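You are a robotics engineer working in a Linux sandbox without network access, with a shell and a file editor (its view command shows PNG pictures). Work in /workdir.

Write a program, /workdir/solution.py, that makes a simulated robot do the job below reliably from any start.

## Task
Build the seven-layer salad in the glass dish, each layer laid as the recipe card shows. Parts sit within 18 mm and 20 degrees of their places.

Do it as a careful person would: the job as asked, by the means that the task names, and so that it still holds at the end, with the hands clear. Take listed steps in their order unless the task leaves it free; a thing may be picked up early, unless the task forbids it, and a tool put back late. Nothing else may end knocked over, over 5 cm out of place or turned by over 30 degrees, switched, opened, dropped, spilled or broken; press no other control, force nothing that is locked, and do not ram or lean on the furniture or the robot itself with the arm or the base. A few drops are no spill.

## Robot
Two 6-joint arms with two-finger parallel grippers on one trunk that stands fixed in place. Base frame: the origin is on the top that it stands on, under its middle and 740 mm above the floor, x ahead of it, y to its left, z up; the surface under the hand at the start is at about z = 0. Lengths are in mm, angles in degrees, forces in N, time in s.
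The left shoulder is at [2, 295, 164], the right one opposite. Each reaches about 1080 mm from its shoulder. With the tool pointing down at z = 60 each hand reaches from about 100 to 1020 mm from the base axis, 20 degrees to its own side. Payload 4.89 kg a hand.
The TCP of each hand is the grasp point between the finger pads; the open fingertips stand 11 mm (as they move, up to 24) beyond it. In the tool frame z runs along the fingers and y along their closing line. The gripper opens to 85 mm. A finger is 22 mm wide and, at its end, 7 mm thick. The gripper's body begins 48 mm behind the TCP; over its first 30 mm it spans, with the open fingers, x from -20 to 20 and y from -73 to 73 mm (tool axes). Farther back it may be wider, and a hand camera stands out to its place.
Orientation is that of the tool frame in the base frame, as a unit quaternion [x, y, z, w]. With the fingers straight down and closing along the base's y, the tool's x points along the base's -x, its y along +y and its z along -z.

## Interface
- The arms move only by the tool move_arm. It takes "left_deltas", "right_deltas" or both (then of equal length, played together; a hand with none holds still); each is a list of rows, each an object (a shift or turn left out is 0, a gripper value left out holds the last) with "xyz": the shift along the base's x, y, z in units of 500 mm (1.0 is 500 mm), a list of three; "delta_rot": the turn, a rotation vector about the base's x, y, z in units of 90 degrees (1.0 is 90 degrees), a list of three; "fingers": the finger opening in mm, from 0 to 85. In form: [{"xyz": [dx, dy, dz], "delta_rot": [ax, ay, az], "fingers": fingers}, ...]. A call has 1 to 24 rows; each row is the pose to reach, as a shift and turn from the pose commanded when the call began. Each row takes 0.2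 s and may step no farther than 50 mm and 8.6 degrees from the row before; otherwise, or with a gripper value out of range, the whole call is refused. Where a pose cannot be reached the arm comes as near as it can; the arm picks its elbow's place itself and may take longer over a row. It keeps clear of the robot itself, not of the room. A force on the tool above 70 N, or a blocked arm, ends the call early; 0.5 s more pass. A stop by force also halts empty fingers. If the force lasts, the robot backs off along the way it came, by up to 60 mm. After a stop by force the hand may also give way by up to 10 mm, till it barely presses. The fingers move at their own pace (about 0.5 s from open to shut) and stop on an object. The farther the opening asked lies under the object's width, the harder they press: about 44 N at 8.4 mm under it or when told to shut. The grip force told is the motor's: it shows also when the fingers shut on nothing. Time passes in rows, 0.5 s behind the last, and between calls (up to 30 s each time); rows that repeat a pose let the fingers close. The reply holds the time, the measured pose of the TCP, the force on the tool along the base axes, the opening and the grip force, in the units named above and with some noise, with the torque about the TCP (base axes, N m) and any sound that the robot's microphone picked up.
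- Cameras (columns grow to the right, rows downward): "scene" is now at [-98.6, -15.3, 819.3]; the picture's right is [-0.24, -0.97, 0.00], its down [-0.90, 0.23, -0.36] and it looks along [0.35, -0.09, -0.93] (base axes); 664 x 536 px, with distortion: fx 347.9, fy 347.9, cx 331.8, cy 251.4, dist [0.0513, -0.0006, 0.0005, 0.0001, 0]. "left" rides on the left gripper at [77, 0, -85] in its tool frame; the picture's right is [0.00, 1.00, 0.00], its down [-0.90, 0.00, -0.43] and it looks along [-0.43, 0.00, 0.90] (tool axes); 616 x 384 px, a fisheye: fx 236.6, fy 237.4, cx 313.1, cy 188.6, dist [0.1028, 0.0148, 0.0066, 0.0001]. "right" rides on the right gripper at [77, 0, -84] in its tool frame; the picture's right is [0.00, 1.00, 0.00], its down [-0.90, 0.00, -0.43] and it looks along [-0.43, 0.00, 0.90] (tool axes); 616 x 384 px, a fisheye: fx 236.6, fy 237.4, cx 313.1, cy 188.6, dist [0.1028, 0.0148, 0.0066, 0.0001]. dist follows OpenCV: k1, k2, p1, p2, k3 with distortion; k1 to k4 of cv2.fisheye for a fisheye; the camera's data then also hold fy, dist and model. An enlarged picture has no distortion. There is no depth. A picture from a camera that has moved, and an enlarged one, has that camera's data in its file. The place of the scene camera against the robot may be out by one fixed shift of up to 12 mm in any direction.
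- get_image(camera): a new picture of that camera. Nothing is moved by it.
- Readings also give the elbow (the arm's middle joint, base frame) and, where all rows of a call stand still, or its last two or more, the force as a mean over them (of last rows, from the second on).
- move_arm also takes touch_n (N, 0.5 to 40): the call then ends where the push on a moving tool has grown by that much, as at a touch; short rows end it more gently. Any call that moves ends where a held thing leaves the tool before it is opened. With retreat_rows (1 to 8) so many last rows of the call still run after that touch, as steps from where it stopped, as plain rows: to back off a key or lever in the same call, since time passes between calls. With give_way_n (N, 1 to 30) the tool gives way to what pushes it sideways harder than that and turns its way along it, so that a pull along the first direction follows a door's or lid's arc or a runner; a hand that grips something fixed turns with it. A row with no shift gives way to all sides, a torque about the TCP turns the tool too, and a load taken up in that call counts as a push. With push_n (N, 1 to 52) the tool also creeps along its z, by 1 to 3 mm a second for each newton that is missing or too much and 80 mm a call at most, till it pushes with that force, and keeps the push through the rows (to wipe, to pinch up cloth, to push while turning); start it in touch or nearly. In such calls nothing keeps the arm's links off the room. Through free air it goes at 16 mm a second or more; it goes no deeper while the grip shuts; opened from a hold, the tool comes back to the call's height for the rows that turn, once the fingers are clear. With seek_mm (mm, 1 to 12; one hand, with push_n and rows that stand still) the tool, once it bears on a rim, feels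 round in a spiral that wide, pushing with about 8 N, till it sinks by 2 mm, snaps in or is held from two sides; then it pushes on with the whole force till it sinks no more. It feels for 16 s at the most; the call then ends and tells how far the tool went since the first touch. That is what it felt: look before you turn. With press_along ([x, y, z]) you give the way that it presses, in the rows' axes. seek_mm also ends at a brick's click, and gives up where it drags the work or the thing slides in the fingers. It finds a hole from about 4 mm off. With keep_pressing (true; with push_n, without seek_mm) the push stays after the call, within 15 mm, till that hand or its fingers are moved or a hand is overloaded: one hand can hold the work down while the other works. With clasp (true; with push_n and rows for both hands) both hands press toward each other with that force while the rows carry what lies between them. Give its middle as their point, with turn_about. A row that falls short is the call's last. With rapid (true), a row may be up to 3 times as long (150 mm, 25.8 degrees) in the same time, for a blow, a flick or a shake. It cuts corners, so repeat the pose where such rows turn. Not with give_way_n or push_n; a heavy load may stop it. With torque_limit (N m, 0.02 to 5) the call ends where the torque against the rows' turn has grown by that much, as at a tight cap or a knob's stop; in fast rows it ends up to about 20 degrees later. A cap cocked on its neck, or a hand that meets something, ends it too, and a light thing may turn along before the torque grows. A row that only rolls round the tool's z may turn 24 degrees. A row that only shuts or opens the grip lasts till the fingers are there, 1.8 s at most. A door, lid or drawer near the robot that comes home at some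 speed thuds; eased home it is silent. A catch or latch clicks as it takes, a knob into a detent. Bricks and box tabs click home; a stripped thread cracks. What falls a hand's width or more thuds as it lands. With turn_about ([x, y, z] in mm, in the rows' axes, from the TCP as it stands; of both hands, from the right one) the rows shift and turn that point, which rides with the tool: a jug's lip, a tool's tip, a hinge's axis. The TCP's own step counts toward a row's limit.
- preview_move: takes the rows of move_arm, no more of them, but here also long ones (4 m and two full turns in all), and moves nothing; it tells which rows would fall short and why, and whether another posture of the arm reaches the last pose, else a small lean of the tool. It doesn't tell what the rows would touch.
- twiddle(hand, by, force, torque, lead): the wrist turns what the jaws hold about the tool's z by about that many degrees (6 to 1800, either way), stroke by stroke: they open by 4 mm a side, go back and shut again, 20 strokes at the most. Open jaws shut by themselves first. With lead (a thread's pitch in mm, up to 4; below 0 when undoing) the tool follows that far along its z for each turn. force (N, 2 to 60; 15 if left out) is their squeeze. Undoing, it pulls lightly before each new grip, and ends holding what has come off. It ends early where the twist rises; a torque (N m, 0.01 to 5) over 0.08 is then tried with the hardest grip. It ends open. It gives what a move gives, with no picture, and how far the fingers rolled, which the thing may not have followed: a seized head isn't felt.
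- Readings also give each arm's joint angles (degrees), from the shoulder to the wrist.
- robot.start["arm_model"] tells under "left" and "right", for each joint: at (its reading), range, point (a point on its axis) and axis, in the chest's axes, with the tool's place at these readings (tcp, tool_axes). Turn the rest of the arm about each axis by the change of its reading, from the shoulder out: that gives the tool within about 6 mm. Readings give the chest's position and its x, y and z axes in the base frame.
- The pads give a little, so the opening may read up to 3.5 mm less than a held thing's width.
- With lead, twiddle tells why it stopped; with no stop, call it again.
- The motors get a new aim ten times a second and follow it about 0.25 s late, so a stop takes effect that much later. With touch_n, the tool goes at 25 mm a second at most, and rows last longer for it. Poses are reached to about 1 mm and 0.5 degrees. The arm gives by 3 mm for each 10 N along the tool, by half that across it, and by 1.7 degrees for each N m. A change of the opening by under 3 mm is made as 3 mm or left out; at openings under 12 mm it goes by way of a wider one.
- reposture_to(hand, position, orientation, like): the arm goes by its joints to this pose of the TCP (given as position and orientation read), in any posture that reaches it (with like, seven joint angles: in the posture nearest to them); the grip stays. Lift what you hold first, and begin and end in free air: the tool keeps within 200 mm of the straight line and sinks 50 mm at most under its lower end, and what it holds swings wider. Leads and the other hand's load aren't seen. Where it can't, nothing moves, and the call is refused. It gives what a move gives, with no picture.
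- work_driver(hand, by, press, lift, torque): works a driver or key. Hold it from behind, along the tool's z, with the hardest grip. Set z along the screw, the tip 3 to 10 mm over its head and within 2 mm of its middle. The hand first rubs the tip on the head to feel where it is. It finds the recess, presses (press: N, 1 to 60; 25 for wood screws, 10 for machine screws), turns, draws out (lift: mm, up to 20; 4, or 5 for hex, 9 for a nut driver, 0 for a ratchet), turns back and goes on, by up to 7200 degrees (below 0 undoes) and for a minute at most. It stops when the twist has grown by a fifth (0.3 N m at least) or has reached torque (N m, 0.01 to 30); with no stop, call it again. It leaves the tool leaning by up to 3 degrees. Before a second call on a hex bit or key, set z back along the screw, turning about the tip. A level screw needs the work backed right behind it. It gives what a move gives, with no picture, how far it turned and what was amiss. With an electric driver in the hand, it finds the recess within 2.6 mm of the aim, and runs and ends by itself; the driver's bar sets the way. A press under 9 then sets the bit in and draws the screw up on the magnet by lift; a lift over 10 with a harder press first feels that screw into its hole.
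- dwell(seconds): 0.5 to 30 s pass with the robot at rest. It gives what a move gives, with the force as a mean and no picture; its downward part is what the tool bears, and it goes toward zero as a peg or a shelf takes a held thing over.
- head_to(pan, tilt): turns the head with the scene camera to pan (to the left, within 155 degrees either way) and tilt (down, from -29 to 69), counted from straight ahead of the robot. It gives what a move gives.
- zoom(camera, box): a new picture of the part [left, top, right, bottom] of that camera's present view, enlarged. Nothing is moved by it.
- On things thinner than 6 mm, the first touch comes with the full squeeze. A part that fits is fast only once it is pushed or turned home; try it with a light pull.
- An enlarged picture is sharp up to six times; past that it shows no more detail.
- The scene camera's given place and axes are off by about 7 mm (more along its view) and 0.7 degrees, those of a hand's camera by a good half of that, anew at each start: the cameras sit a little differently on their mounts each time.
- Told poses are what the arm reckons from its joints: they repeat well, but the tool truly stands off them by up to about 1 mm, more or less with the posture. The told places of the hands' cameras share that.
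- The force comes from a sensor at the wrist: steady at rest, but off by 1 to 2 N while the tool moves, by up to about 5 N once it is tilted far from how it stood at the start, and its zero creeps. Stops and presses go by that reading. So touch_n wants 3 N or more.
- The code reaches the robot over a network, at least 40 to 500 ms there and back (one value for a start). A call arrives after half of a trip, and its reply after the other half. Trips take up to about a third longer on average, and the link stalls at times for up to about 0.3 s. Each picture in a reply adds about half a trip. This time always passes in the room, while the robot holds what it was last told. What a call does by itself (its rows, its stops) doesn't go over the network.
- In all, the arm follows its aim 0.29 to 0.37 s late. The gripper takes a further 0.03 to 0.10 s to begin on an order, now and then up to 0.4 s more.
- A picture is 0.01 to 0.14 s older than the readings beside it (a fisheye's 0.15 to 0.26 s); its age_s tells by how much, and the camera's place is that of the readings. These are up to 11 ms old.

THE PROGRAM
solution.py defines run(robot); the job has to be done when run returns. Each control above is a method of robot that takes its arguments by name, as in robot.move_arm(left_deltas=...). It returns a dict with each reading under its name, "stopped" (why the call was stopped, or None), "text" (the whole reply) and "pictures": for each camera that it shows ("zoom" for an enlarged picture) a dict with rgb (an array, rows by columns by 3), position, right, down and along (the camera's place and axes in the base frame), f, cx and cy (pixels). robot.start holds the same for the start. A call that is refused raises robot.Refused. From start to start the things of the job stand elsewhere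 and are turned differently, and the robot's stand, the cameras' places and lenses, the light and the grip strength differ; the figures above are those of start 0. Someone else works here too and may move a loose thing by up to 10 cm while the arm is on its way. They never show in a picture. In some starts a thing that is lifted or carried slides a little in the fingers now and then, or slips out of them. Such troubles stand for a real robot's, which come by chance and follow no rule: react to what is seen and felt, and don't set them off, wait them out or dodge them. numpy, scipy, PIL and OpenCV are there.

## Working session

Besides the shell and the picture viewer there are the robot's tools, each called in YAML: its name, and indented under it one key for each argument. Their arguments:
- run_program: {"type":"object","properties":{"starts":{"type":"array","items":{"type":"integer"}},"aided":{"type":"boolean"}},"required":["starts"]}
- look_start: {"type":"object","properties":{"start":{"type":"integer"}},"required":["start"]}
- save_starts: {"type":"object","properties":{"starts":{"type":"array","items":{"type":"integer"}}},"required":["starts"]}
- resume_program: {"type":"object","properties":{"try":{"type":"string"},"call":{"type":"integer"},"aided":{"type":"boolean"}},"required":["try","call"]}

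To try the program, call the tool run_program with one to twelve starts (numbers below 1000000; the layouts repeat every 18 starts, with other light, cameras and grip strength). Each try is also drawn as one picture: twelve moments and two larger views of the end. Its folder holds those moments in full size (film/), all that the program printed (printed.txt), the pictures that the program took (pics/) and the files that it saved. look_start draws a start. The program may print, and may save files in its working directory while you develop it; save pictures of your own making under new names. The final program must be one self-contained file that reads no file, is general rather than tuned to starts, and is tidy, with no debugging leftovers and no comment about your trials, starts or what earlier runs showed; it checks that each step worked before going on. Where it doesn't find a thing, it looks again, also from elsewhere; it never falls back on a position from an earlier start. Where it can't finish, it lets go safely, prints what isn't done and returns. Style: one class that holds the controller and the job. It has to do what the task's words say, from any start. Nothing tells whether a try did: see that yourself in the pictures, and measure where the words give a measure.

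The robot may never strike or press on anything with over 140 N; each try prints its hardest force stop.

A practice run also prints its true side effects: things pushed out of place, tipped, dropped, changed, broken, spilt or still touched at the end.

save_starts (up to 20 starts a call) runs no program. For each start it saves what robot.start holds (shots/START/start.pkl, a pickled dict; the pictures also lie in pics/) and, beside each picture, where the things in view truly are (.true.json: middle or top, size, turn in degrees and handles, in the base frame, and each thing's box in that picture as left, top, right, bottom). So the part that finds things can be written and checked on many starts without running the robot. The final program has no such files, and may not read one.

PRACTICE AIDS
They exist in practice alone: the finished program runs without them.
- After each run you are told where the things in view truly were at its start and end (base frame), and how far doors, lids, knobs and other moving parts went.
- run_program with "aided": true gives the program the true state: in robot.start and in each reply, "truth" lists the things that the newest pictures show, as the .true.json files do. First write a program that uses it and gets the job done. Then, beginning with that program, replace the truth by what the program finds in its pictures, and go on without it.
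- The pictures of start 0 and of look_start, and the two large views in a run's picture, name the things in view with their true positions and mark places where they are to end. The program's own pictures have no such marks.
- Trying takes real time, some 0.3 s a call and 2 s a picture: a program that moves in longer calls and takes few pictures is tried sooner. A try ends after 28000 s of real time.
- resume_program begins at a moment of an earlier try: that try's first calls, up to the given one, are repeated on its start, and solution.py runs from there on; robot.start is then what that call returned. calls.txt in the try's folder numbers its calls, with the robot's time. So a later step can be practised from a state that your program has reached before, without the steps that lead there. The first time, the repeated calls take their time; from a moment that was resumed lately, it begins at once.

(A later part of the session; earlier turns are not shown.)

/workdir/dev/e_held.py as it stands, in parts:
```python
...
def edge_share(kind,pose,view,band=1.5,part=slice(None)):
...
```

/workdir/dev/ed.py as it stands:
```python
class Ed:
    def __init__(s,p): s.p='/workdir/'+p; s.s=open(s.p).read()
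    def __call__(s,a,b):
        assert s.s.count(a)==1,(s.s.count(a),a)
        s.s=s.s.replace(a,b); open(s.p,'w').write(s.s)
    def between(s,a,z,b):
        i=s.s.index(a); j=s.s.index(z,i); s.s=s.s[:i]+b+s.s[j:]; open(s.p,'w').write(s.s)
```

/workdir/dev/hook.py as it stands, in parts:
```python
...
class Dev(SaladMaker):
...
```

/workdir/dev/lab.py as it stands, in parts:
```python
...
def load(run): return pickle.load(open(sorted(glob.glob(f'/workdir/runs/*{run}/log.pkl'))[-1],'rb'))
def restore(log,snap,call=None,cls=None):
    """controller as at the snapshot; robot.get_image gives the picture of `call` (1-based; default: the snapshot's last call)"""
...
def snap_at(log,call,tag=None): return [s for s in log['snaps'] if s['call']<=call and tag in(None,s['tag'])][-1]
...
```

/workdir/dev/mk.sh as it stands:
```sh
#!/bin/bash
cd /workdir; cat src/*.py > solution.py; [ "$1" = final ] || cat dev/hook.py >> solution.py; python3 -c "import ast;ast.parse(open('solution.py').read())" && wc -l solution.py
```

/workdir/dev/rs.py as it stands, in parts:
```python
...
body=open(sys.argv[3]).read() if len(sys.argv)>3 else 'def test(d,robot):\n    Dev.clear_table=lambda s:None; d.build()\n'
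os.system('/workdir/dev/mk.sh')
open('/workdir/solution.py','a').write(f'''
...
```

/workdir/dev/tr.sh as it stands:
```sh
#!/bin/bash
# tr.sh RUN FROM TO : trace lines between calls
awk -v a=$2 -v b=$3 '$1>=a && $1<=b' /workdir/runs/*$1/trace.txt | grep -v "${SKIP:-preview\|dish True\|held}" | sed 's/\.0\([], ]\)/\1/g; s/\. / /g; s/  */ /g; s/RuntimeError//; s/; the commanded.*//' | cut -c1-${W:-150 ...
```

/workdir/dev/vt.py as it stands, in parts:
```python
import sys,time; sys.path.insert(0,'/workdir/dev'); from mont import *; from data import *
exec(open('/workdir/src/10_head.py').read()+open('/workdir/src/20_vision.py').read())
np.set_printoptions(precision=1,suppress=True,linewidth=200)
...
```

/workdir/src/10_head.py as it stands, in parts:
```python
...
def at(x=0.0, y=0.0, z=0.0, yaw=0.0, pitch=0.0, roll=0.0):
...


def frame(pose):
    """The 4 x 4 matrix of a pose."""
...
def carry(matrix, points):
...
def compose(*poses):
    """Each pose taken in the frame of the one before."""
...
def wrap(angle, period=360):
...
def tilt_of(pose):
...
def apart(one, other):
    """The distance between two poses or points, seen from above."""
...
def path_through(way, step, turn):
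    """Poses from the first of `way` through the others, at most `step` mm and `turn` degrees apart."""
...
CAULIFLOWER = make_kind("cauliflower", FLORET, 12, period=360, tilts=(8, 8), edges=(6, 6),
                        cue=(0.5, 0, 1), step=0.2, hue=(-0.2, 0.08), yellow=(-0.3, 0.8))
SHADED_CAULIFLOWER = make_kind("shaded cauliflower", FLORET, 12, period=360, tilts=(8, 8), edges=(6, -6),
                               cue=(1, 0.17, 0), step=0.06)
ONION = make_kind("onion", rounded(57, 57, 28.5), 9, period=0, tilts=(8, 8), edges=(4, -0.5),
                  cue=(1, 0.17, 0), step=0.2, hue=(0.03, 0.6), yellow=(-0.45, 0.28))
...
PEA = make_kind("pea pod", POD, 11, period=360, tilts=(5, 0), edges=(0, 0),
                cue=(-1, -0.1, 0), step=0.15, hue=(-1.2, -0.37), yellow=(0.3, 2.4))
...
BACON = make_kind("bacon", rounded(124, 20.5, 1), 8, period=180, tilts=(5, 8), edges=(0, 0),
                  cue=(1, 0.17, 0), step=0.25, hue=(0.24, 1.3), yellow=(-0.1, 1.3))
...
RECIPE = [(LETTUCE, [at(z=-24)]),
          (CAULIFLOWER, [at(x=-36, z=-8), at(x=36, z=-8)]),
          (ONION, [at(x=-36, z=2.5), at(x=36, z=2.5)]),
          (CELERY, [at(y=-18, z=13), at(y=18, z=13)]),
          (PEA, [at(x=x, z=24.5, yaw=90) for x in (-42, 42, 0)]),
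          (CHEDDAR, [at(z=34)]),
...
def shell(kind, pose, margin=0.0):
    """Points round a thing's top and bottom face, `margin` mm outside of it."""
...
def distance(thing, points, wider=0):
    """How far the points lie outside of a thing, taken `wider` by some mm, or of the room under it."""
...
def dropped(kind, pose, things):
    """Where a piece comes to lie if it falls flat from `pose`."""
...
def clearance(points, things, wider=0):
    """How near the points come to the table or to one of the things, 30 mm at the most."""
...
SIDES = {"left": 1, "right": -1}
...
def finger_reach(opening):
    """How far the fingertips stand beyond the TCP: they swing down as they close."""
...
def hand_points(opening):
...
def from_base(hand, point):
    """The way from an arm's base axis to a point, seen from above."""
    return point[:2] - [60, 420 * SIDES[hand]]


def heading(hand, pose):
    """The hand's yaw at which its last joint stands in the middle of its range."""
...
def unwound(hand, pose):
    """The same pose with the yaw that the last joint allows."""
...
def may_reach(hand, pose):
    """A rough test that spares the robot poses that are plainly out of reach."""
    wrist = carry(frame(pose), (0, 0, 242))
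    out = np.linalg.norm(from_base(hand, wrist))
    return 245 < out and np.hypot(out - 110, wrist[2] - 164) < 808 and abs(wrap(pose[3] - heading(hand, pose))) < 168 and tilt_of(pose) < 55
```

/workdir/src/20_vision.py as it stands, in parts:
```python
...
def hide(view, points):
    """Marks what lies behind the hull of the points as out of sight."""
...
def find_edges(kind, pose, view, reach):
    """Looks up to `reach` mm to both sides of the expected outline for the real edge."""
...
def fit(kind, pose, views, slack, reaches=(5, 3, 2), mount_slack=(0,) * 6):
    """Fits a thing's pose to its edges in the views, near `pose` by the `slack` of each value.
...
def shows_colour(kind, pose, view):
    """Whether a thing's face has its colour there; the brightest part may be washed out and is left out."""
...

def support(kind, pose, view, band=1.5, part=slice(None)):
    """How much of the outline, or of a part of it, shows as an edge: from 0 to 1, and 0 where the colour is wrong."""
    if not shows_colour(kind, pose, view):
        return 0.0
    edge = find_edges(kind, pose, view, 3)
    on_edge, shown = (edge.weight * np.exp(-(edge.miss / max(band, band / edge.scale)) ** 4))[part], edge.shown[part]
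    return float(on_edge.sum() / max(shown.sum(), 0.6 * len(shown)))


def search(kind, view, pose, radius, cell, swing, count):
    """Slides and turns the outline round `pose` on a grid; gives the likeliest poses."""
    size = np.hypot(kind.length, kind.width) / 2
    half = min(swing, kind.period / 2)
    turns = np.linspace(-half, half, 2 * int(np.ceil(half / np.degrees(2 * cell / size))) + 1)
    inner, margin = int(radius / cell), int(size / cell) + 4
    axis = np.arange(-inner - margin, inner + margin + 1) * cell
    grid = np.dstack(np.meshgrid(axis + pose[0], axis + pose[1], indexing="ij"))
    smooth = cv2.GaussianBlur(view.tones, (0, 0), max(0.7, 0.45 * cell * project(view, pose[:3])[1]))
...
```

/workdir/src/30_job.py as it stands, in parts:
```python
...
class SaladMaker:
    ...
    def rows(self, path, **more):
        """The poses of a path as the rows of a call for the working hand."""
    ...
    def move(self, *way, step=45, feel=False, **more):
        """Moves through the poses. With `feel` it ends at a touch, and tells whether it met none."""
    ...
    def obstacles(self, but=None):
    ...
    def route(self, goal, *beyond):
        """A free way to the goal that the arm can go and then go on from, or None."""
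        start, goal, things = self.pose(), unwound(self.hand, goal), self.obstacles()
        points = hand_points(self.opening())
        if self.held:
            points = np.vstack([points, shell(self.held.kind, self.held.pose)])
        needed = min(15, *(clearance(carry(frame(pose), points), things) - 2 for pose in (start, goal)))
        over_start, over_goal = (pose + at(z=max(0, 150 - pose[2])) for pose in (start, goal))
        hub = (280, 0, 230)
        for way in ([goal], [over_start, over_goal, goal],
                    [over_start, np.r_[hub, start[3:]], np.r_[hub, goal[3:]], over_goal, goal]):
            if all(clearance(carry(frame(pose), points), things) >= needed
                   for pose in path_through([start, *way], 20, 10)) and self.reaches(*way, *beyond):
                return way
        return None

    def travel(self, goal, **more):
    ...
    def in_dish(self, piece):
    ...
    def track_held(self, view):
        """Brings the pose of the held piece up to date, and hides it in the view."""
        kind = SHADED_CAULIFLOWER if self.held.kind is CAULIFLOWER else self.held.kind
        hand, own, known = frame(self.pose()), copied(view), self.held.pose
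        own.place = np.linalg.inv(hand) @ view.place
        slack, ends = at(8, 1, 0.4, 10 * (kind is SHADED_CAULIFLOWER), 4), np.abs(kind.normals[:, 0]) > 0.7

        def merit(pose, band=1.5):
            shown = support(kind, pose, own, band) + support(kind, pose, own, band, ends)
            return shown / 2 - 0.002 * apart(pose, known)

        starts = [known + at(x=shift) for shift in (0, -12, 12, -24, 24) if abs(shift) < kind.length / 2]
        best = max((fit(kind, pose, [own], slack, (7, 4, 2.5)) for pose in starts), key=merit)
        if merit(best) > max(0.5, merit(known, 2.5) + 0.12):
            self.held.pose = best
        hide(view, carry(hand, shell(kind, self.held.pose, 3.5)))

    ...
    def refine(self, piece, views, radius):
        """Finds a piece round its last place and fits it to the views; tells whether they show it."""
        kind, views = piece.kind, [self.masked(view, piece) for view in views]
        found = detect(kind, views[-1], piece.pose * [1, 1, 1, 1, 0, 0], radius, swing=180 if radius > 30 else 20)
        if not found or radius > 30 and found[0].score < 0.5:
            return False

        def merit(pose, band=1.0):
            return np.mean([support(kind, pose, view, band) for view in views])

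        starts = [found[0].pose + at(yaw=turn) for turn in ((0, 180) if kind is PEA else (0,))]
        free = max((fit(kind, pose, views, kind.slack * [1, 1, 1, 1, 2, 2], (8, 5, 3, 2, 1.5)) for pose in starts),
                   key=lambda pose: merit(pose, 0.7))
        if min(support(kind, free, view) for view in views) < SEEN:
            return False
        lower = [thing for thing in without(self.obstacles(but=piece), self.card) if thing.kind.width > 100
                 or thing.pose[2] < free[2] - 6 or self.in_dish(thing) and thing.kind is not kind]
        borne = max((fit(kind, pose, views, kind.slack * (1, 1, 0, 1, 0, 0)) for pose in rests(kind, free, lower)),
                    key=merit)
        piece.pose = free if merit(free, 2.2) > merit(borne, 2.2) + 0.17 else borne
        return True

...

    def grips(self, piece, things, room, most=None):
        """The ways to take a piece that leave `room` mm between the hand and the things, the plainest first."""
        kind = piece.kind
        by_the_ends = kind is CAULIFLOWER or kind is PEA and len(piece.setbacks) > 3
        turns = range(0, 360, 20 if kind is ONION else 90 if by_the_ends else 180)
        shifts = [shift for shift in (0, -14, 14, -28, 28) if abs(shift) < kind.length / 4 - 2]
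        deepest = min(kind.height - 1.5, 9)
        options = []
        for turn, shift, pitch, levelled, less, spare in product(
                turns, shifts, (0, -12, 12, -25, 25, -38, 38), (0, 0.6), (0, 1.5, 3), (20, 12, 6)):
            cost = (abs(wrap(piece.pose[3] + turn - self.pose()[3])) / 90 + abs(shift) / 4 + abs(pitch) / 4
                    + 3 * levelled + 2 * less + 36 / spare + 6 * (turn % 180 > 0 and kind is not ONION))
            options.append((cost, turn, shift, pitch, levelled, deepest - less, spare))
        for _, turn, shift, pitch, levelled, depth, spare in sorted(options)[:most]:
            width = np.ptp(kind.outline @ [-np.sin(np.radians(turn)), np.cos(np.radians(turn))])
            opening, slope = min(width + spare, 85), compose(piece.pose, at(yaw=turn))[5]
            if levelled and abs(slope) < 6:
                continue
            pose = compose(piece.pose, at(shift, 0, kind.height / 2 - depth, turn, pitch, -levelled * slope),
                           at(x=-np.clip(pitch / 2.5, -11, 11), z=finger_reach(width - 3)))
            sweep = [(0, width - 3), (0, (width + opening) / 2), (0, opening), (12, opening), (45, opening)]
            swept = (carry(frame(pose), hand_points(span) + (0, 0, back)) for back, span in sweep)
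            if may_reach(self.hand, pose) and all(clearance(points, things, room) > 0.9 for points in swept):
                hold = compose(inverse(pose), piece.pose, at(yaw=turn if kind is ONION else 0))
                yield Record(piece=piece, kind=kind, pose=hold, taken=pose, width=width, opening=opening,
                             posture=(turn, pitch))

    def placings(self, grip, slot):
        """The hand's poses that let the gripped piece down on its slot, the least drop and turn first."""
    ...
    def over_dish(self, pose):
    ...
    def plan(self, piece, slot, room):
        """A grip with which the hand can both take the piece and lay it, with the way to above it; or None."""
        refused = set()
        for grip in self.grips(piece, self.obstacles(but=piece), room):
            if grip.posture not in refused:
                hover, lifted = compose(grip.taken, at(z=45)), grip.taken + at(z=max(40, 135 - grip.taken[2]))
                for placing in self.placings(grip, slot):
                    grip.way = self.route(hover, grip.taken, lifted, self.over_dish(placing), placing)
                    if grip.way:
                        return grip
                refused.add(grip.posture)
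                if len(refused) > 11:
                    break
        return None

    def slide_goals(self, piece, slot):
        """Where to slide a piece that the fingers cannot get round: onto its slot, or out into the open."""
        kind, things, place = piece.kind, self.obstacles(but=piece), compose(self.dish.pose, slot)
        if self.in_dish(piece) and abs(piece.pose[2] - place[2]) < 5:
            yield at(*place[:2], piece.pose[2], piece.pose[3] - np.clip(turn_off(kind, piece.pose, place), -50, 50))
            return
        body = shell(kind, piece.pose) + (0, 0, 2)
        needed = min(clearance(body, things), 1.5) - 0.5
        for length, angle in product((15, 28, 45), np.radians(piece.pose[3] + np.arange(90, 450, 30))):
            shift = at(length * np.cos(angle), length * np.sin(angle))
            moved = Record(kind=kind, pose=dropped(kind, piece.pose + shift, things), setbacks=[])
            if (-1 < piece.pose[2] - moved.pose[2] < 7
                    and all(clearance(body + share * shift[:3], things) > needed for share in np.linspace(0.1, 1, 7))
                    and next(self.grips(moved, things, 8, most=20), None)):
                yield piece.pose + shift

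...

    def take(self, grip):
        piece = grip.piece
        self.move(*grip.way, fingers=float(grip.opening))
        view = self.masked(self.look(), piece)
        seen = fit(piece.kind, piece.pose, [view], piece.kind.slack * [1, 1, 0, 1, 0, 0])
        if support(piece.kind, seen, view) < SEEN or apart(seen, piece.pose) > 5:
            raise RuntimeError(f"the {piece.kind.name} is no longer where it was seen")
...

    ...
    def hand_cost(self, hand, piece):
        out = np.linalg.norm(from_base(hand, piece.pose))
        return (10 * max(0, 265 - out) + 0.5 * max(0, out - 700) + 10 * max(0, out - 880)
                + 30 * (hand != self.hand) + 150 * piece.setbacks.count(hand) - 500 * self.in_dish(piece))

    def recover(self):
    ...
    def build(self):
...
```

View /workdir/tmp/a.png

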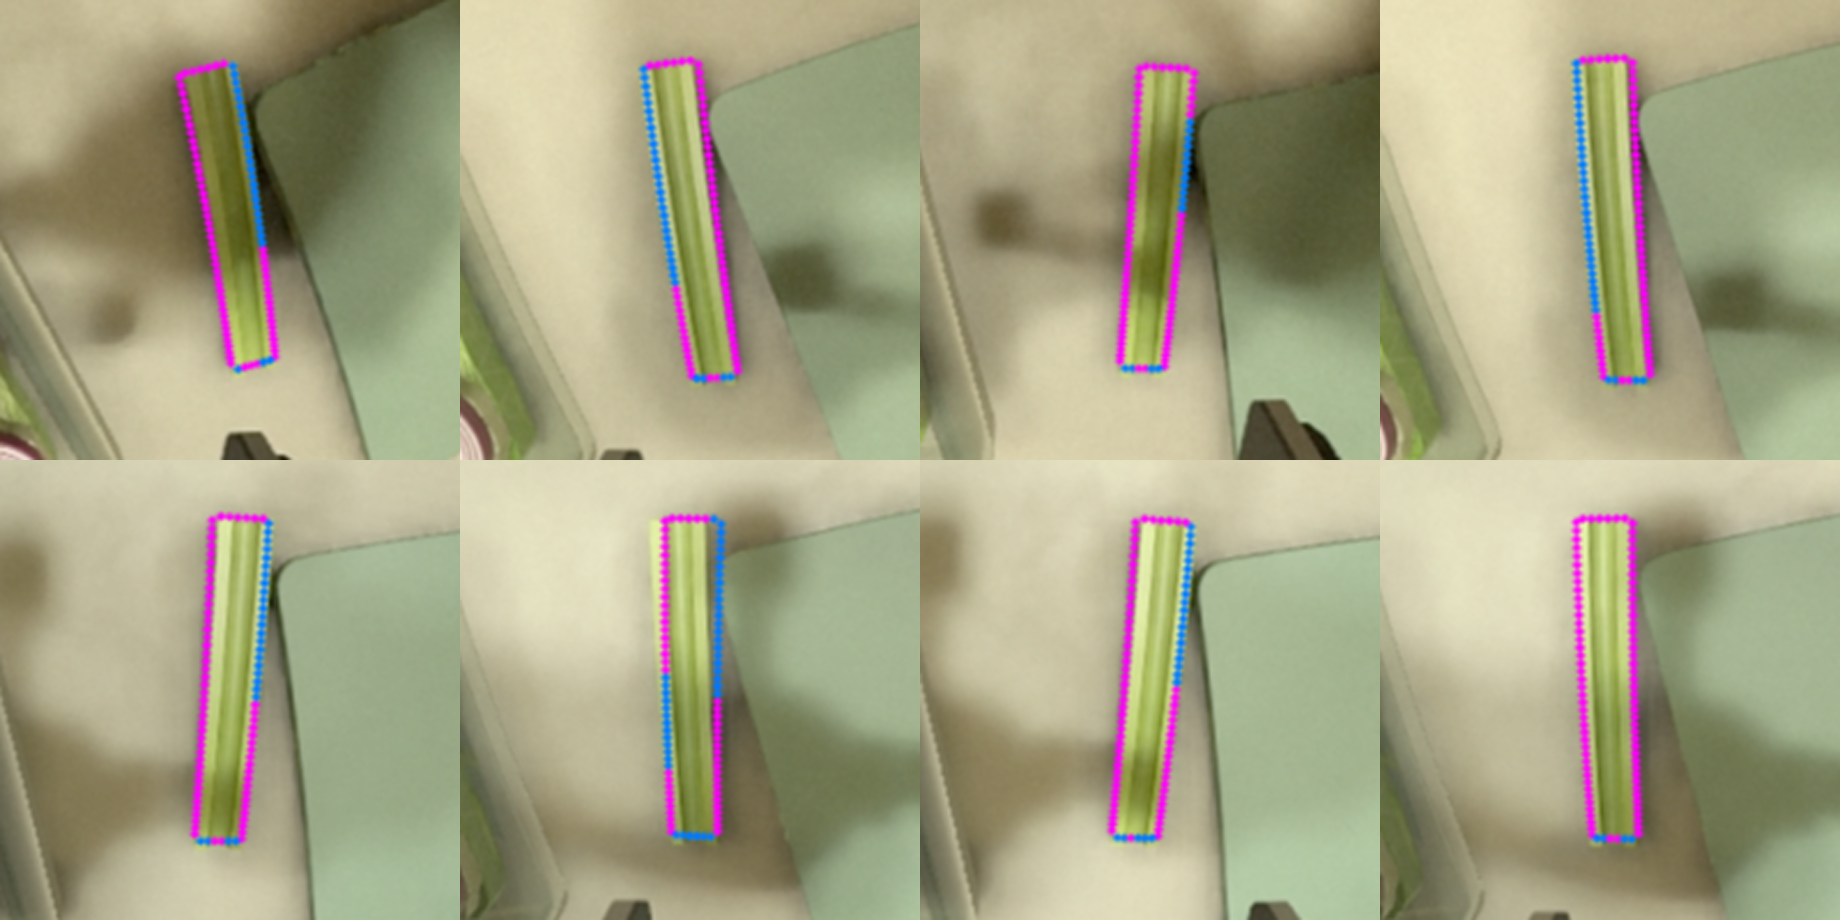

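```bash
cd /workdir/dev; cp -r ../src ../tmp/src_020; cat > /workdir/tmp/e.py <<'E'
import sys; sys.path.insert(0,'/workdir/dev')
from ed import Ed
v=Ed('src/20_vision.py')
v.between('def support(kind','def search(kind','''def edge_share(kind, pose, view, band=1.5, part=slice(None)):
    """How much of the outline, or of a part of it, shows as an edge: from 0 to 1."""
    edge = find_edges(kind, pose, view, 3)
    on_edge, shown = (edge.weight * np.exp(-(edge.miss / max(band, band / edge.scale)) ** 4))[part], edge.shown[part]
    return float(on_edge.sum() / max(shown.sum(), 0.6 * len(shown)))


def support(kind, pose, view, band=1.5):
    """How well a view bears out a thing at that pose: its edges count, if the colour is right."""
    return edge_share(kind, pose, view, band) if shows_colour(kind, pose, view) else 0.0


''')
h=Ed('src/10_head.py')
h('''    return point[:2] - [60, 420 * SIDES[hand]]
''','''    return point[..., :2] - [60, 420 * SIDES[hand]]


def off_bases(points):
    """How near the points come to the axis of either arm's base."""
    return min(np.linalg.norm(from_base(hand, points), axis=-1).min() for hand in SIDES)
''')
h.s=h.s[:h.s.index('    return 245 < out and')]+'''    return (245 < out and np.hypot(out - 110, wrist[2] - 164) < 808 and off_bases(wrist) > 140
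            and abs(wrap(pose[3] - heading(hand, pose))) < 168 and tilt_of(pose) < 55)


def detour(hand, start, goal):
    """The poses to go by where the straight way would bring the wrist too near an arm's base."""
    way = path_through([unwound(hand, start), unwound(hand, goal)], 40, 20)
    if all(may_reach(hand, pose) for pose in way[:-1]):
        return []
    return [unwound(hand, np.r_[400, pose[1], 230, pose[3:]]) for pose in (start, goal)]
'''
open(h.p,'w').write(h.s)
e=Ed('src/30_job.py')
e('''        for way in ([goal], [over_start, over_goal, goal],
''','''        for way in ([goal], [over_start, *detour(self.hand, over_start, over_goal), over_goal, goal],
''')
e.between('''        slack, ends = at(8, 1, 0.4''','''        hide(view, carry(hand, shell(kind, self.held.pose, 3.5)))''','''        slack, ends = at(8, 1, yaw=10 * (kind is SHADED_CAULIFLOWER)), np.abs(kind.normals[:, 0]) > 0.7

        def merit(pose, band=1.5):
            shown = edge_share(kind, pose, own, band) + edge_share(kind, pose, own, band, ends)
            return shown / 2 - 0.01 * apart(pose, known)

        best = max((fit(kind, known + at(x=shift), [own], slack, (7, 4, 2.5)) for shift in (0, -8, 8)), key=merit)
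        if merit(best) > max(0.5, merit(known, 2.5) + 0.12):
            self.held.pose = best
''')
e('''        piece.pose = free if merit(free, 2.2) > merit(borne, 2.2) + 0.17 else borne
''','''        piece.pose = free if free[2] > 0 and merit(free, 2.2) > merit(borne, 2.2) + 0.17 else borne
''')
e.between('    def grips(self, piece, things, room, most=None):','            width = np.ptp(kind.outline','''    def grips(self, piece, things, room, plain=False):
        """The ways to take a piece that leave `room` mm between the hand and the things, the best first."""
        kind = piece.kind
        by_the_ends = kind is CAULIFLOWER or kind is PEA and len(piece.setbacks) > 3
        turns = range(0, 360, 20 if kind is ONION else 90 if by_the_ends else 180)
        shifts = [shift for shift in (0, -14, 14, -28, 28) if abs(shift) < kind.length / 4 - 2]
        variants = [(0, 0, 0, 20)] if plain else product(shifts, (0, 0.6), (0, 1.5, 3), (20, 12, 6))
        deepest, yaw, options = min(kind.height - 1.5, 9), self.pose()[3], []
        for turn, pitch, (shift, levelled, less, spare) in product(turns, (0, -12, 12, -25, 25, -38, 38), variants):
            cost = (abs(wrap(piece.pose[3] + turn - yaw)) / 90 + abs(shift) / 4 + abs(pitch) / 4
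                    + 3 * levelled + 2 * less + 36 / spare + 6 * (turn % 180 > 0 and kind is not ONION))
            options.append((cost, turn, shift, pitch, levelled, deepest - less, spare))
        for _, turn, shift, pitch, levelled, depth, spare in sorted(options):
''')
e('''                    grip.way = self.route(hover, grip.taken, lifted, self.over_dish(placing), placing)
''','''                    over = self.over_dish(placing)
                    grip.way = self.route(hover, grip.taken, lifted, *detour(self.hand, lifted, over), over, placing)
''')
e.between('        for length, angle in product((15, 28, 45)','    def take(self, grip):','''        for length, angle in product((15, 28, 45, 80, 130), np.radians(piece.pose[3] + np.arange(90, 450, 30))):
            shift = at(length * np.cos(angle), length * np.sin(angle))
            moved = Record(kind=kind, pose=dropped(kind, piece.pose + shift, things), setbacks=[])
            on_table = (apart(moved.pose, place) < apart(piece.pose, place)
                        or any(distance(board, moved.pose[None, :3])[0] < 110 for board in self.boards))
            swept = np.vstack([body + share * shift[:3] for share in np.linspace(0.1, 1, 10)])
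            if (on_table and -1 < piece.pose[2] - moved.pose[2] < 7 and clearance(swept, things) > needed
                    and off_bases(swept) > min(85, off_bases(body) - 1)
                    and any(self.placings(grip, slot) for grip in self.grips(moved, things, 8, plain=True))):
                yield piece.pose + shift

    def slide(self, piece, slot):
        """Slides a piece under a light push of the fingertips on its top; tells whether there was a way to."""
        kind, things, refused = piece.kind, self.obstacles(but=piece), 0
        for goal in self.slide_goals(piece, slot):
            for pitch, share, aside, turn in product((0, 35, -35), (0.35, 0.1), (0, -6, 6), (90, 270, 0, 180)):
                opening = share * (kind.length if turn % 180 else kind.width)
                tips = compose(at(0, aside, kind.height / 2, turn, pitch),
                               at(x=-11 * np.sign(pitch), z=finger_reach(opening)))
                start, end = (unwound(self.hand, compose(at(*pose[:4]), tips)) for pose in (piece.pose, goal))
                if refused < 12 and abs(end[3] - start[3]) < 60 and all(
                        may_reach(self.hand, pose)
                        and clearance(carry(frame(pose), hand_points(opening)), things, 1) > 1
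                        for pose in np.linspace(start, end, 4)):
                    way = self.route(start + at(z=45), start, end)
                    refused += way is None
                    if way:
                        self.move(*way, fingers=float(opening))
                        self.press_and_shift(start, end - start)
                        piece.pose = goal
                        return True
        return False

    def press_and_shift(self, top, shift):
        """Goes down till the fingertips touch, shifts them under a light push and rises."""
        unloaded = self.robot.dwell(seconds=0.5)[f"{self.hand}_contact_force"][2]
        if self.move(top + at(z=10), step=5, feel=True) and self.move(top - at(z=5), step=1.5, feel=True):
            raise RuntimeError("the fingertips felt nothing to slide")
        now = self.pose()
        path = [now] * 2 + path_through([now, now + shift], max(3, apart(shift, at()) / 18), 3) + [now + shift] * 2
        push = {"push_n": max(1.0, 3.5 + unloaded), "press_along": [0, 0, -1]}
        self.readings.update(self.robot.move_arm(**self.rows(path), **push))
        self.move(self.pose() + at(z=40), step=10)

''')
e('''        return (10 * max(0, 265 - out) + 0.5 * max(0, out - 700) + 10 * max(0, out - 880)
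                + 30 * (hand != self.hand) + 150 * piece.setbacks.count(hand) - 500 * self.in_dish(piece))
''','''        awkward = 10 * max(0, 265 - out) + 0.5 * max(0, out - 700) + 10 * max(0, out - 880)
        return (min(awkward, 400) + 5000 * (out > 1030) + 30 * (hand != self.hand)
                + 200 * piece.setbacks.count(hand) - 500 * self.in_dish(piece))
''')
e('''        if self.held:
            self.travel(self.over_dish(self.held.taken))
''','''        if self.held:
            self.move(self.pose() + at(z=max(0, 180 - self.pose()[2])), step=20)
            self.travel(self.held.taken + at(z=150))
            self.move(self.held.taken + at(z=50), step=20)
''')
E
python3 /workdir/tmp/e.py; cat > /workdir/tmp/t1.py <<'E'
import sys; sys.path.insert(0,'/workdir/dev')
from lab import *
log=load('020_start1043'); sn=snap_at(log,765,'plan'); d=restore(log,sn)
piece=next(p for p in d.loose if p.kind is BACON); slot=RECIPE[-1][1][1]
t=time.time()
for g in d.slide_goals(piece,slot): print(g-piece.pose, time.time()-t)
print([d.hand_cost(h,piece) for h in SIDES])
E
python3 /workdir/tmp/t1.py;  cat > /workdir/tmp/s.py <<'E'
def test(d,robot):
    for p in d.loose: p.setbacks=[]
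    Dev.clear_table=lambda s:None; d.build()
E
python3 rs.py 020_start1043 465 /workdir/tmp/s.py; python3 rs.py 020_start1043 468 /workdir/tmp/s.py
```

```text
[-25.5  37.1   0.    0.    0.    0. ] 0.18898248672485352
[-6.2 79.8  0.   0.   0.   0. ] 0.2844719886779785
[-45.3  66.    0.    0.    0.    0. ] 0.36632466316223145
[-10.1 129.6   0.    0.    0.    0. ] 0.4657573699951172
[np.int64(600), np.float64(1757.5608959785054)]
1303 solution.py
resume at call 464 dish
1303 solution.py
resume at call 468 inspect
```

```bash
cd /workdir/dev; python3 rs.py 020_start1043 465 /workdir/tmp/s.py
```

```text
1303 solution.py
resume at call 464 dish
```

resume_program:
  try: "020_start1043"
  call: 464
  aided: true

```text
start 1043: the program ran to its end; ended at 874 s after 295 calls; force stops 0; side effects: none; picture: runs/021_start1043/film.png
truly, at the start (base frame, mm): glass dish middle [281.0, 115.0, 40.0], turned -90.0 degrees; iceberg slab middle [411.0, 480.0, 22.0], turned 64.0 degrees; cauliflower slice middle [354.0, 280.0, 18.0], turned -106.0 degrees; cauliflower slice middle [237.0, 289.0, 18.0], turned 164.0 degrees; onion slice middle [395.0, -91.0, 17.0], turned -95.0 degrees; onion slice middle [311.0, -97.0, 17.0], turned 63.0 degrees; celery stick middle [323.0, 418.0, 18.0], turned -88.0 degrees; celery stick middle [253.0, 409.0, 18.0], turned -91.0 degrees; pea pod middle [251.0, -157.0, 18.0], turned -101.0 degrees; pea pod middle [248.0, -297.0, 18.0], turned -37.0 degrees; pea pod middle [320.0, -15.0, 6.0], turned -94.0 degrees; cheddar slice middle [437.0, -236.0, 15.0], turned -13.0 degrees; bacon rasher middle [324.0, -223.0, 16.0], turned -94.0 degrees; bacon rasher middle [182.0, 474.0, 4.0], turned 94.0 degrees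; recipe card middle [595.0, 89.0, 133.0], turned -90.0 degrees; prep board middle [317.0, 369.0, 6.0], turned -87.0 degrees
truly, at the end (base frame, mm): glass dish middle [281.0, 115.0, 40.0], turned -90.0 degrees; iceberg slab middle [281.0, 115.0, 16.0], turned 89.0 degrees; onion slice middle [279.0, 79.0, 42.0], turned -95.0 degrees; celery stick middle [263.0, 113.0, 53.0], turned -90.0 degrees; celery stick middle [299.0, 114.0, 53.0], turned -90.0 degrees; pea pod middle [281.0, 157.0, 64.0], turned -90.0 degrees; pea pod middle [281.0, 115.0, 64.0], turned -90.0 degrees; pea pod middle [280.0, 73.0, 64.0], turned -90.0 degrees; cheddar slice middle [281.0, 115.0, 74.0], turned -90.0 degrees; bacon rasher middle [263.0, 118.0, 82.0], turned -90.0 degrees; bacon rasher middle [164.0, 524.0, 4.0], turned 94.0 degrees
Setback: the fingers missed the bacon.
Setback: the right hand has no free grip on the bacon.
Setback: the right hand has no free grip on the bacon.
Setback: the fingers missed the bacon.
Setback: the fingers missed the bacon.
Setback: the right hand has no free grip on the bacon.
Setback: the right hand has no free grip on the bacon.
Setback: the left hand has no free grip on the bacon.
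Setback: the fingers missed the bacon.
Setback: the right hand has no free grip on the bacon.
Setback: the right hand has no free grip on the bacon.
Setback: the fingers missed the bacon.
Setback: the right hand has no free grip on the bacon.
Setback: the right hand has no free grip on the bacon.
Setback: the left hand has no free grip on the bacon.
Not done: the bacon layer and those above it.
```

```bash
cd /workdir/dev; W=230 ./tr.sh 021_start1043 0 130 | grep -v "plan1.5\|plan0"; python3 - <<'E'
from lab import *
log=load('021_start1043')
for i,(n,k,c) in enumerate(log['calls'][:40],1):
    if n in('move_arm','dwell'): print(i,n,{a:b for a,b in k.items() if 'delta' not in a},c['left_position'],c['left_contact_force'],c['left_width'],c['left_finger_force'])
E
```

```text
 3 560 laid [ -0.8 -17.5 179.8] ERR [0.7 0 0 ] yaw -0.1 tilt 0/0
 3 560 STRAY at [262.7 118.2 82 89.9 0 0 ] ERR [-0.3 0.2 0 ] yaw -0.1 tilt 0/0
 3 560 == bacon left [262.7 118.2 82 89.9 0 0 ]
 9 564 inspect True at [261.3 117.6 89.4 89.4 -0.4 -35.7] ERR [-1.7 -0.4 7.4] yaw -0.6 tilt 36/0
 9 564 not in place [ -0.3 -19.8 179.3] ERR [-1.7 -0.4 7.4] yaw -0.6 tilt 36/0
 10 564 plan4 [255 117.5 113.5 -90.6 0.4 14.3] hold [ 0 0.2 -24.9 180 0 -21.4] open 41 0.2s
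 15 572 fingers 16.5-> 16.4 0.2 [-0.4, -1.1, -1.2] z 113.8
 17 574 fingers 40.5-> 40.3 0.2 [-0.3, -1.1, -1.5] z 113.8
 17 574 SETBACK ('the fingers missed the bacon')
 22 586 == bacon right [261.3 117.6 89.4 89.4 -0.4 -35.7]
 28 590 inspect True at [263.4 117.7 82 89.5 0 -0 ] ERR [ 0.4 -0.3 0 ] yaw -0.5 tilt 0/0
 28 590 not in place [ -0.5 -17.7 179.4] ERR [ 0.4 -0.3 0 ] yaw -0.5 tilt 0/0
 28 590 plan4 none 1.0s
 28 590 SHOVE False bacon [263.4 117.7 82 89.5] by [0 0 0 0.] ERR [ 0.4 -0.3 0 ] yaw -0.5 tilt 0/0
 28 590 SETBACK ('the right hand has no free grip on the bacon')
 28 590 == bacon right [263.4 117.7 82 89.5 0 -0 ]
 34 597 inspect True at [263.4 117.6 82 89.6 0 -0 ] ERR [ 0.4 -0.4 0 ] yaw -0.4 tilt 0/0
 34 597 not in place [ -0.3 -17.7 179.5] ERR [ 0.4 -0.4 0 ] yaw -0.4 tilt 0/0
 34 597 plan4 none 1.0s
 34 597 SETBACK ('the right hand has no free grip on the bacon')
 38 611 == bacon left [263.4 117.6 82 89.6 0 -0 ]
 44 615 inspect True at [261.4 117.6 89.1 89.3 -0.8 -35.8] ERR [-1.6 -0.4 7.1] yaw -0.7 tilt 36/0
 44 615 not in place [ -0.3 -19.7 179.2] ERR [-1.6 -0.4 7.1] yaw -0.7 tilt 36/0
 45 615 plan4 [255.1 117.3 113.1 -90.7 0.8 14.3] hold [ -0 0.2 -24.9 180 0 -21.5] open 41 0.2s
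 50 623 fingers 16.5-> 16.9 0.1 [-0.3, -0.9, -1.8] z 112.6
 52 625 fingers 40.5-> 40.8 0.1 [-0.5, -0.5, -1.5] z 112.6
 52 625 SETBACK ('the fingers missed the bacon')
 53 627 == bacon left [261.4 117.6 89.1 89.3 -0.8 -35.8]
 59 630 inspect True at [261.4 117.7 88.5 89.3 -1 -36.5] ERR [-1.6 -0.3 6.5] yaw -0.7 tilt 37/0
 59 630 not in place [ -0.5 -19.7 179.2] ERR [-1.6 -0.3 6.5] yaw -0.7 tilt 37/0
 60 630 plan4 [255.3 145.3 113 -90.7 1 14.6] hold [ 28 0.2 -24.9 180 0 -21.9] open 41 0.7s
 65 639 fingers 16.5-> 16.9 0 [-0.5, -0.7, -1.6] z 113.3
 67 641 fingers 40.5-> 40.8 0.1 [-0.4, -0.4, -1.5] z 113.2
 67 641 SETBACK ('the fingers missed the bacon')
 72 653 == bacon right [261.4 117.7 88.5 89.3 -1 -36.5]
 78 658 inspect True at [263.8 118 82 89.5 0 -0 ] ERR [0.8 0 0 ] yaw -0.5 tilt 0/0
 78 658 not in place [ -0.8 -17.3 179.4] ERR [0.8 0 0 ] yaw -0.5 tilt 0/0
 78 658 plan4 none 1.0s
 78 658 SETBACK ('the right hand has no free grip on the bacon')
 78 658 == bacon right [263.8 118 82 89.5 0 -0 ]
 84 665 inspect True at [263.3 117.7 82 89.5 0 -0 ] ERR [ 0.3 -0.3 0 ] yaw -0.5 tilt 0/0
 84 665 not in place [ -0.4 -17.8 179.4] ERR [ 0.3 -0.3 0 ] yaw -0.5 tilt 0/0
 84 665 plan4 none 1.0s
 84 665 SHOVE False bacon [263.3 117.7 82 89.5] by [0 0 0 0.] ERR [ 0.3 -0.3 0 ] yaw -0.5 tilt 0/0
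 84 665 SETBACK ('the right hand has no free grip on the bacon')
 88 678 == bacon left [263.3 117.7 82 89.5 0 -0 ]
 94 683 inspect True at [263.2 117.7 82 89.8 0 -0 ] ERR [ 0.2 -0.3 0 ] yaw -0.2 tilt 0/0
 94 683 not in place [ -0.5 -17.9 179.7] ERR [ 0.2 -0.3 0 ] yaw -0.2 tilt 0/0
 94 683 plan4 none 0.9s
 94 683 SHOVE False bacon [263.2 117.7 82 89.8] by [0 0 0 0.] ERR [ 0.2 -0.3 0 ] yaw -0.2 tilt 0/0
 94 683 SETBACK ('the left hand has no free grip on the bacon')
 94 683 == bacon left [263.2 117.7 82 89.8 0 -0 ]
 100 690 inspect True at [261.6 117.6 89.7 89.3 -0.6 -35.8] ERR [-1.4 -0.4 7.7] yaw -0.7 tilt 36/0
 100 690 not in place [ -0.4 -19.5 179.3] ERR [-1.4 -0.4 7.7] yaw -0.7 tilt 36/0
 101 690 plan4 [255.3 117.4 113.8 -90.7 0.6 14.3] hold [ -0 0.2 -24.9 180 0 -21.5] open 41 0.2s
 106 698 fingers 16.5-> 16.9 0 [-0.7, -0.4, -1.6] z 113.8
 108 700 fingers 40.5-> 40.8 0 [-0.3, 0, -1.4] z 113.8
 108 700 SETBACK ('the fingers missed the bacon')
 113 712 == bacon right [261.6 117.6 89.7 89.3 -0.6 -35.8]
 119 716 inspect True at [263.5 117.8 82 89.6 0 -0 ] ERR [ 0.5 -0.2 0 ] yaw -0.4 tilt 0/0
 119 716 not in place [ -0.5 -17.6 179.5] ERR [ 0.5 -0.2 0 ] yaw -0.4 tilt 0/0
 119 716 plan4 none 1.0s
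 119 716 SHOVE False bacon [263.5 117.8 82 89.6] by [0 0 0 0.] ERR [ 0.5 -0.2 0 ] yaw -0.4 tilt 0/0
 119 716 SETBACK ('the right hand has no free grip on the bacon')
 119 716 == bacon right [182.8 474 4 93.3 0 -0 ]
 125 726 inspect True at [183.6 474.4 4 93.7 0 -0 ] ERR [ 1.6 0.4 -0 ] yaw -0.3 tilt 0/0
 125 726 plan4 none 0.2s
2 move_arm {} [282.2, 81.8, 185.2] [-0.1, -0.8, -0.7] 25.5 0.0
5 move_arm {} [312.2, 92.5, 179.4] [0.1, -0.7, -0.8] 25.5 0.2
8 move_arm {} [212.8, 93.8, 180.4] [0.2, -1.0, -1.0] 25.5 0.1
11 move_arm {} [243.9, 116.6, 157.2] [-0.5, -0.7, -1.5] 40.3 0.1
13 move_arm {'touch_n': 4} [252.3, 117.9, 124.9] [-0.3, -0.4, -1.6] 40.3 0.1
14 move_arm {'touch_n': 4} [255.1, 117.3, 113.8] [-0.5, -1.1, -1.4] 40.3 0.1
15 move_arm {} [255.1, 117.3, 113.8] [-0.4, -1.1, -1.2] 16.4 0.2
16 dwell {'seconds': 0.5} [255.1, 117.3, 113.8] [-0.4, -1.0, -1.4] 16.4 0.0
17 move_arm {} [255.1, 117.3, 113.8] [-0.3, -1.1, -1.5] 40.3 0.2
18 move_arm {} [251.2, 117.3, 158.1] [-0.2, -0.5, -2.0] 40.3 0.1
20 move_arm {} [-335.8, 240.4, 300.1] [0.5, -0.6, -0.8] 40.3 0.2
21 move_arm {} [-420.2, 259.8, 299.6] [0.4, -0.4, -0.2] 40.3 0.0
22 move_arm {} [-419.8, 259.9, 299.6] [0.6, -0.8, -0.1] 40.3 0.0
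24 move_arm {} [-419.8, 259.9, 299.6] [0.8, -0.5, -0.5] 40.3 0.1
27 move_arm {} [-419.9, 259.8, 299.6] [0.5, -0.4, -0.4] 40.3 0.0
30 move_arm {} [-419.7, 259.9, 299.6] [0.4, -0.4, -0.5] 40.3 0.1
33 move_arm {} [-419.9, 259.8, 299.6] [0.6, -0.7, -0.7] 40.3 0.1
36 move_arm {} [-419.8, 259.8, 299.7] [0.6, -0.2, -0.6] 40.3 0.2
37 move_arm {} [-419.9, 259.9, 299.7] [0.5, -0.9, -1.1] 40.3 0.1
38 move_arm {} [199.8, 169.3, 300.0] [0.2, -0.2, -0.9] 85.3 0.0
40 move_arm {} [313.1, 92.0, 180.2] [-0.3, -0.2, -0.4] 85.3 0.1
```

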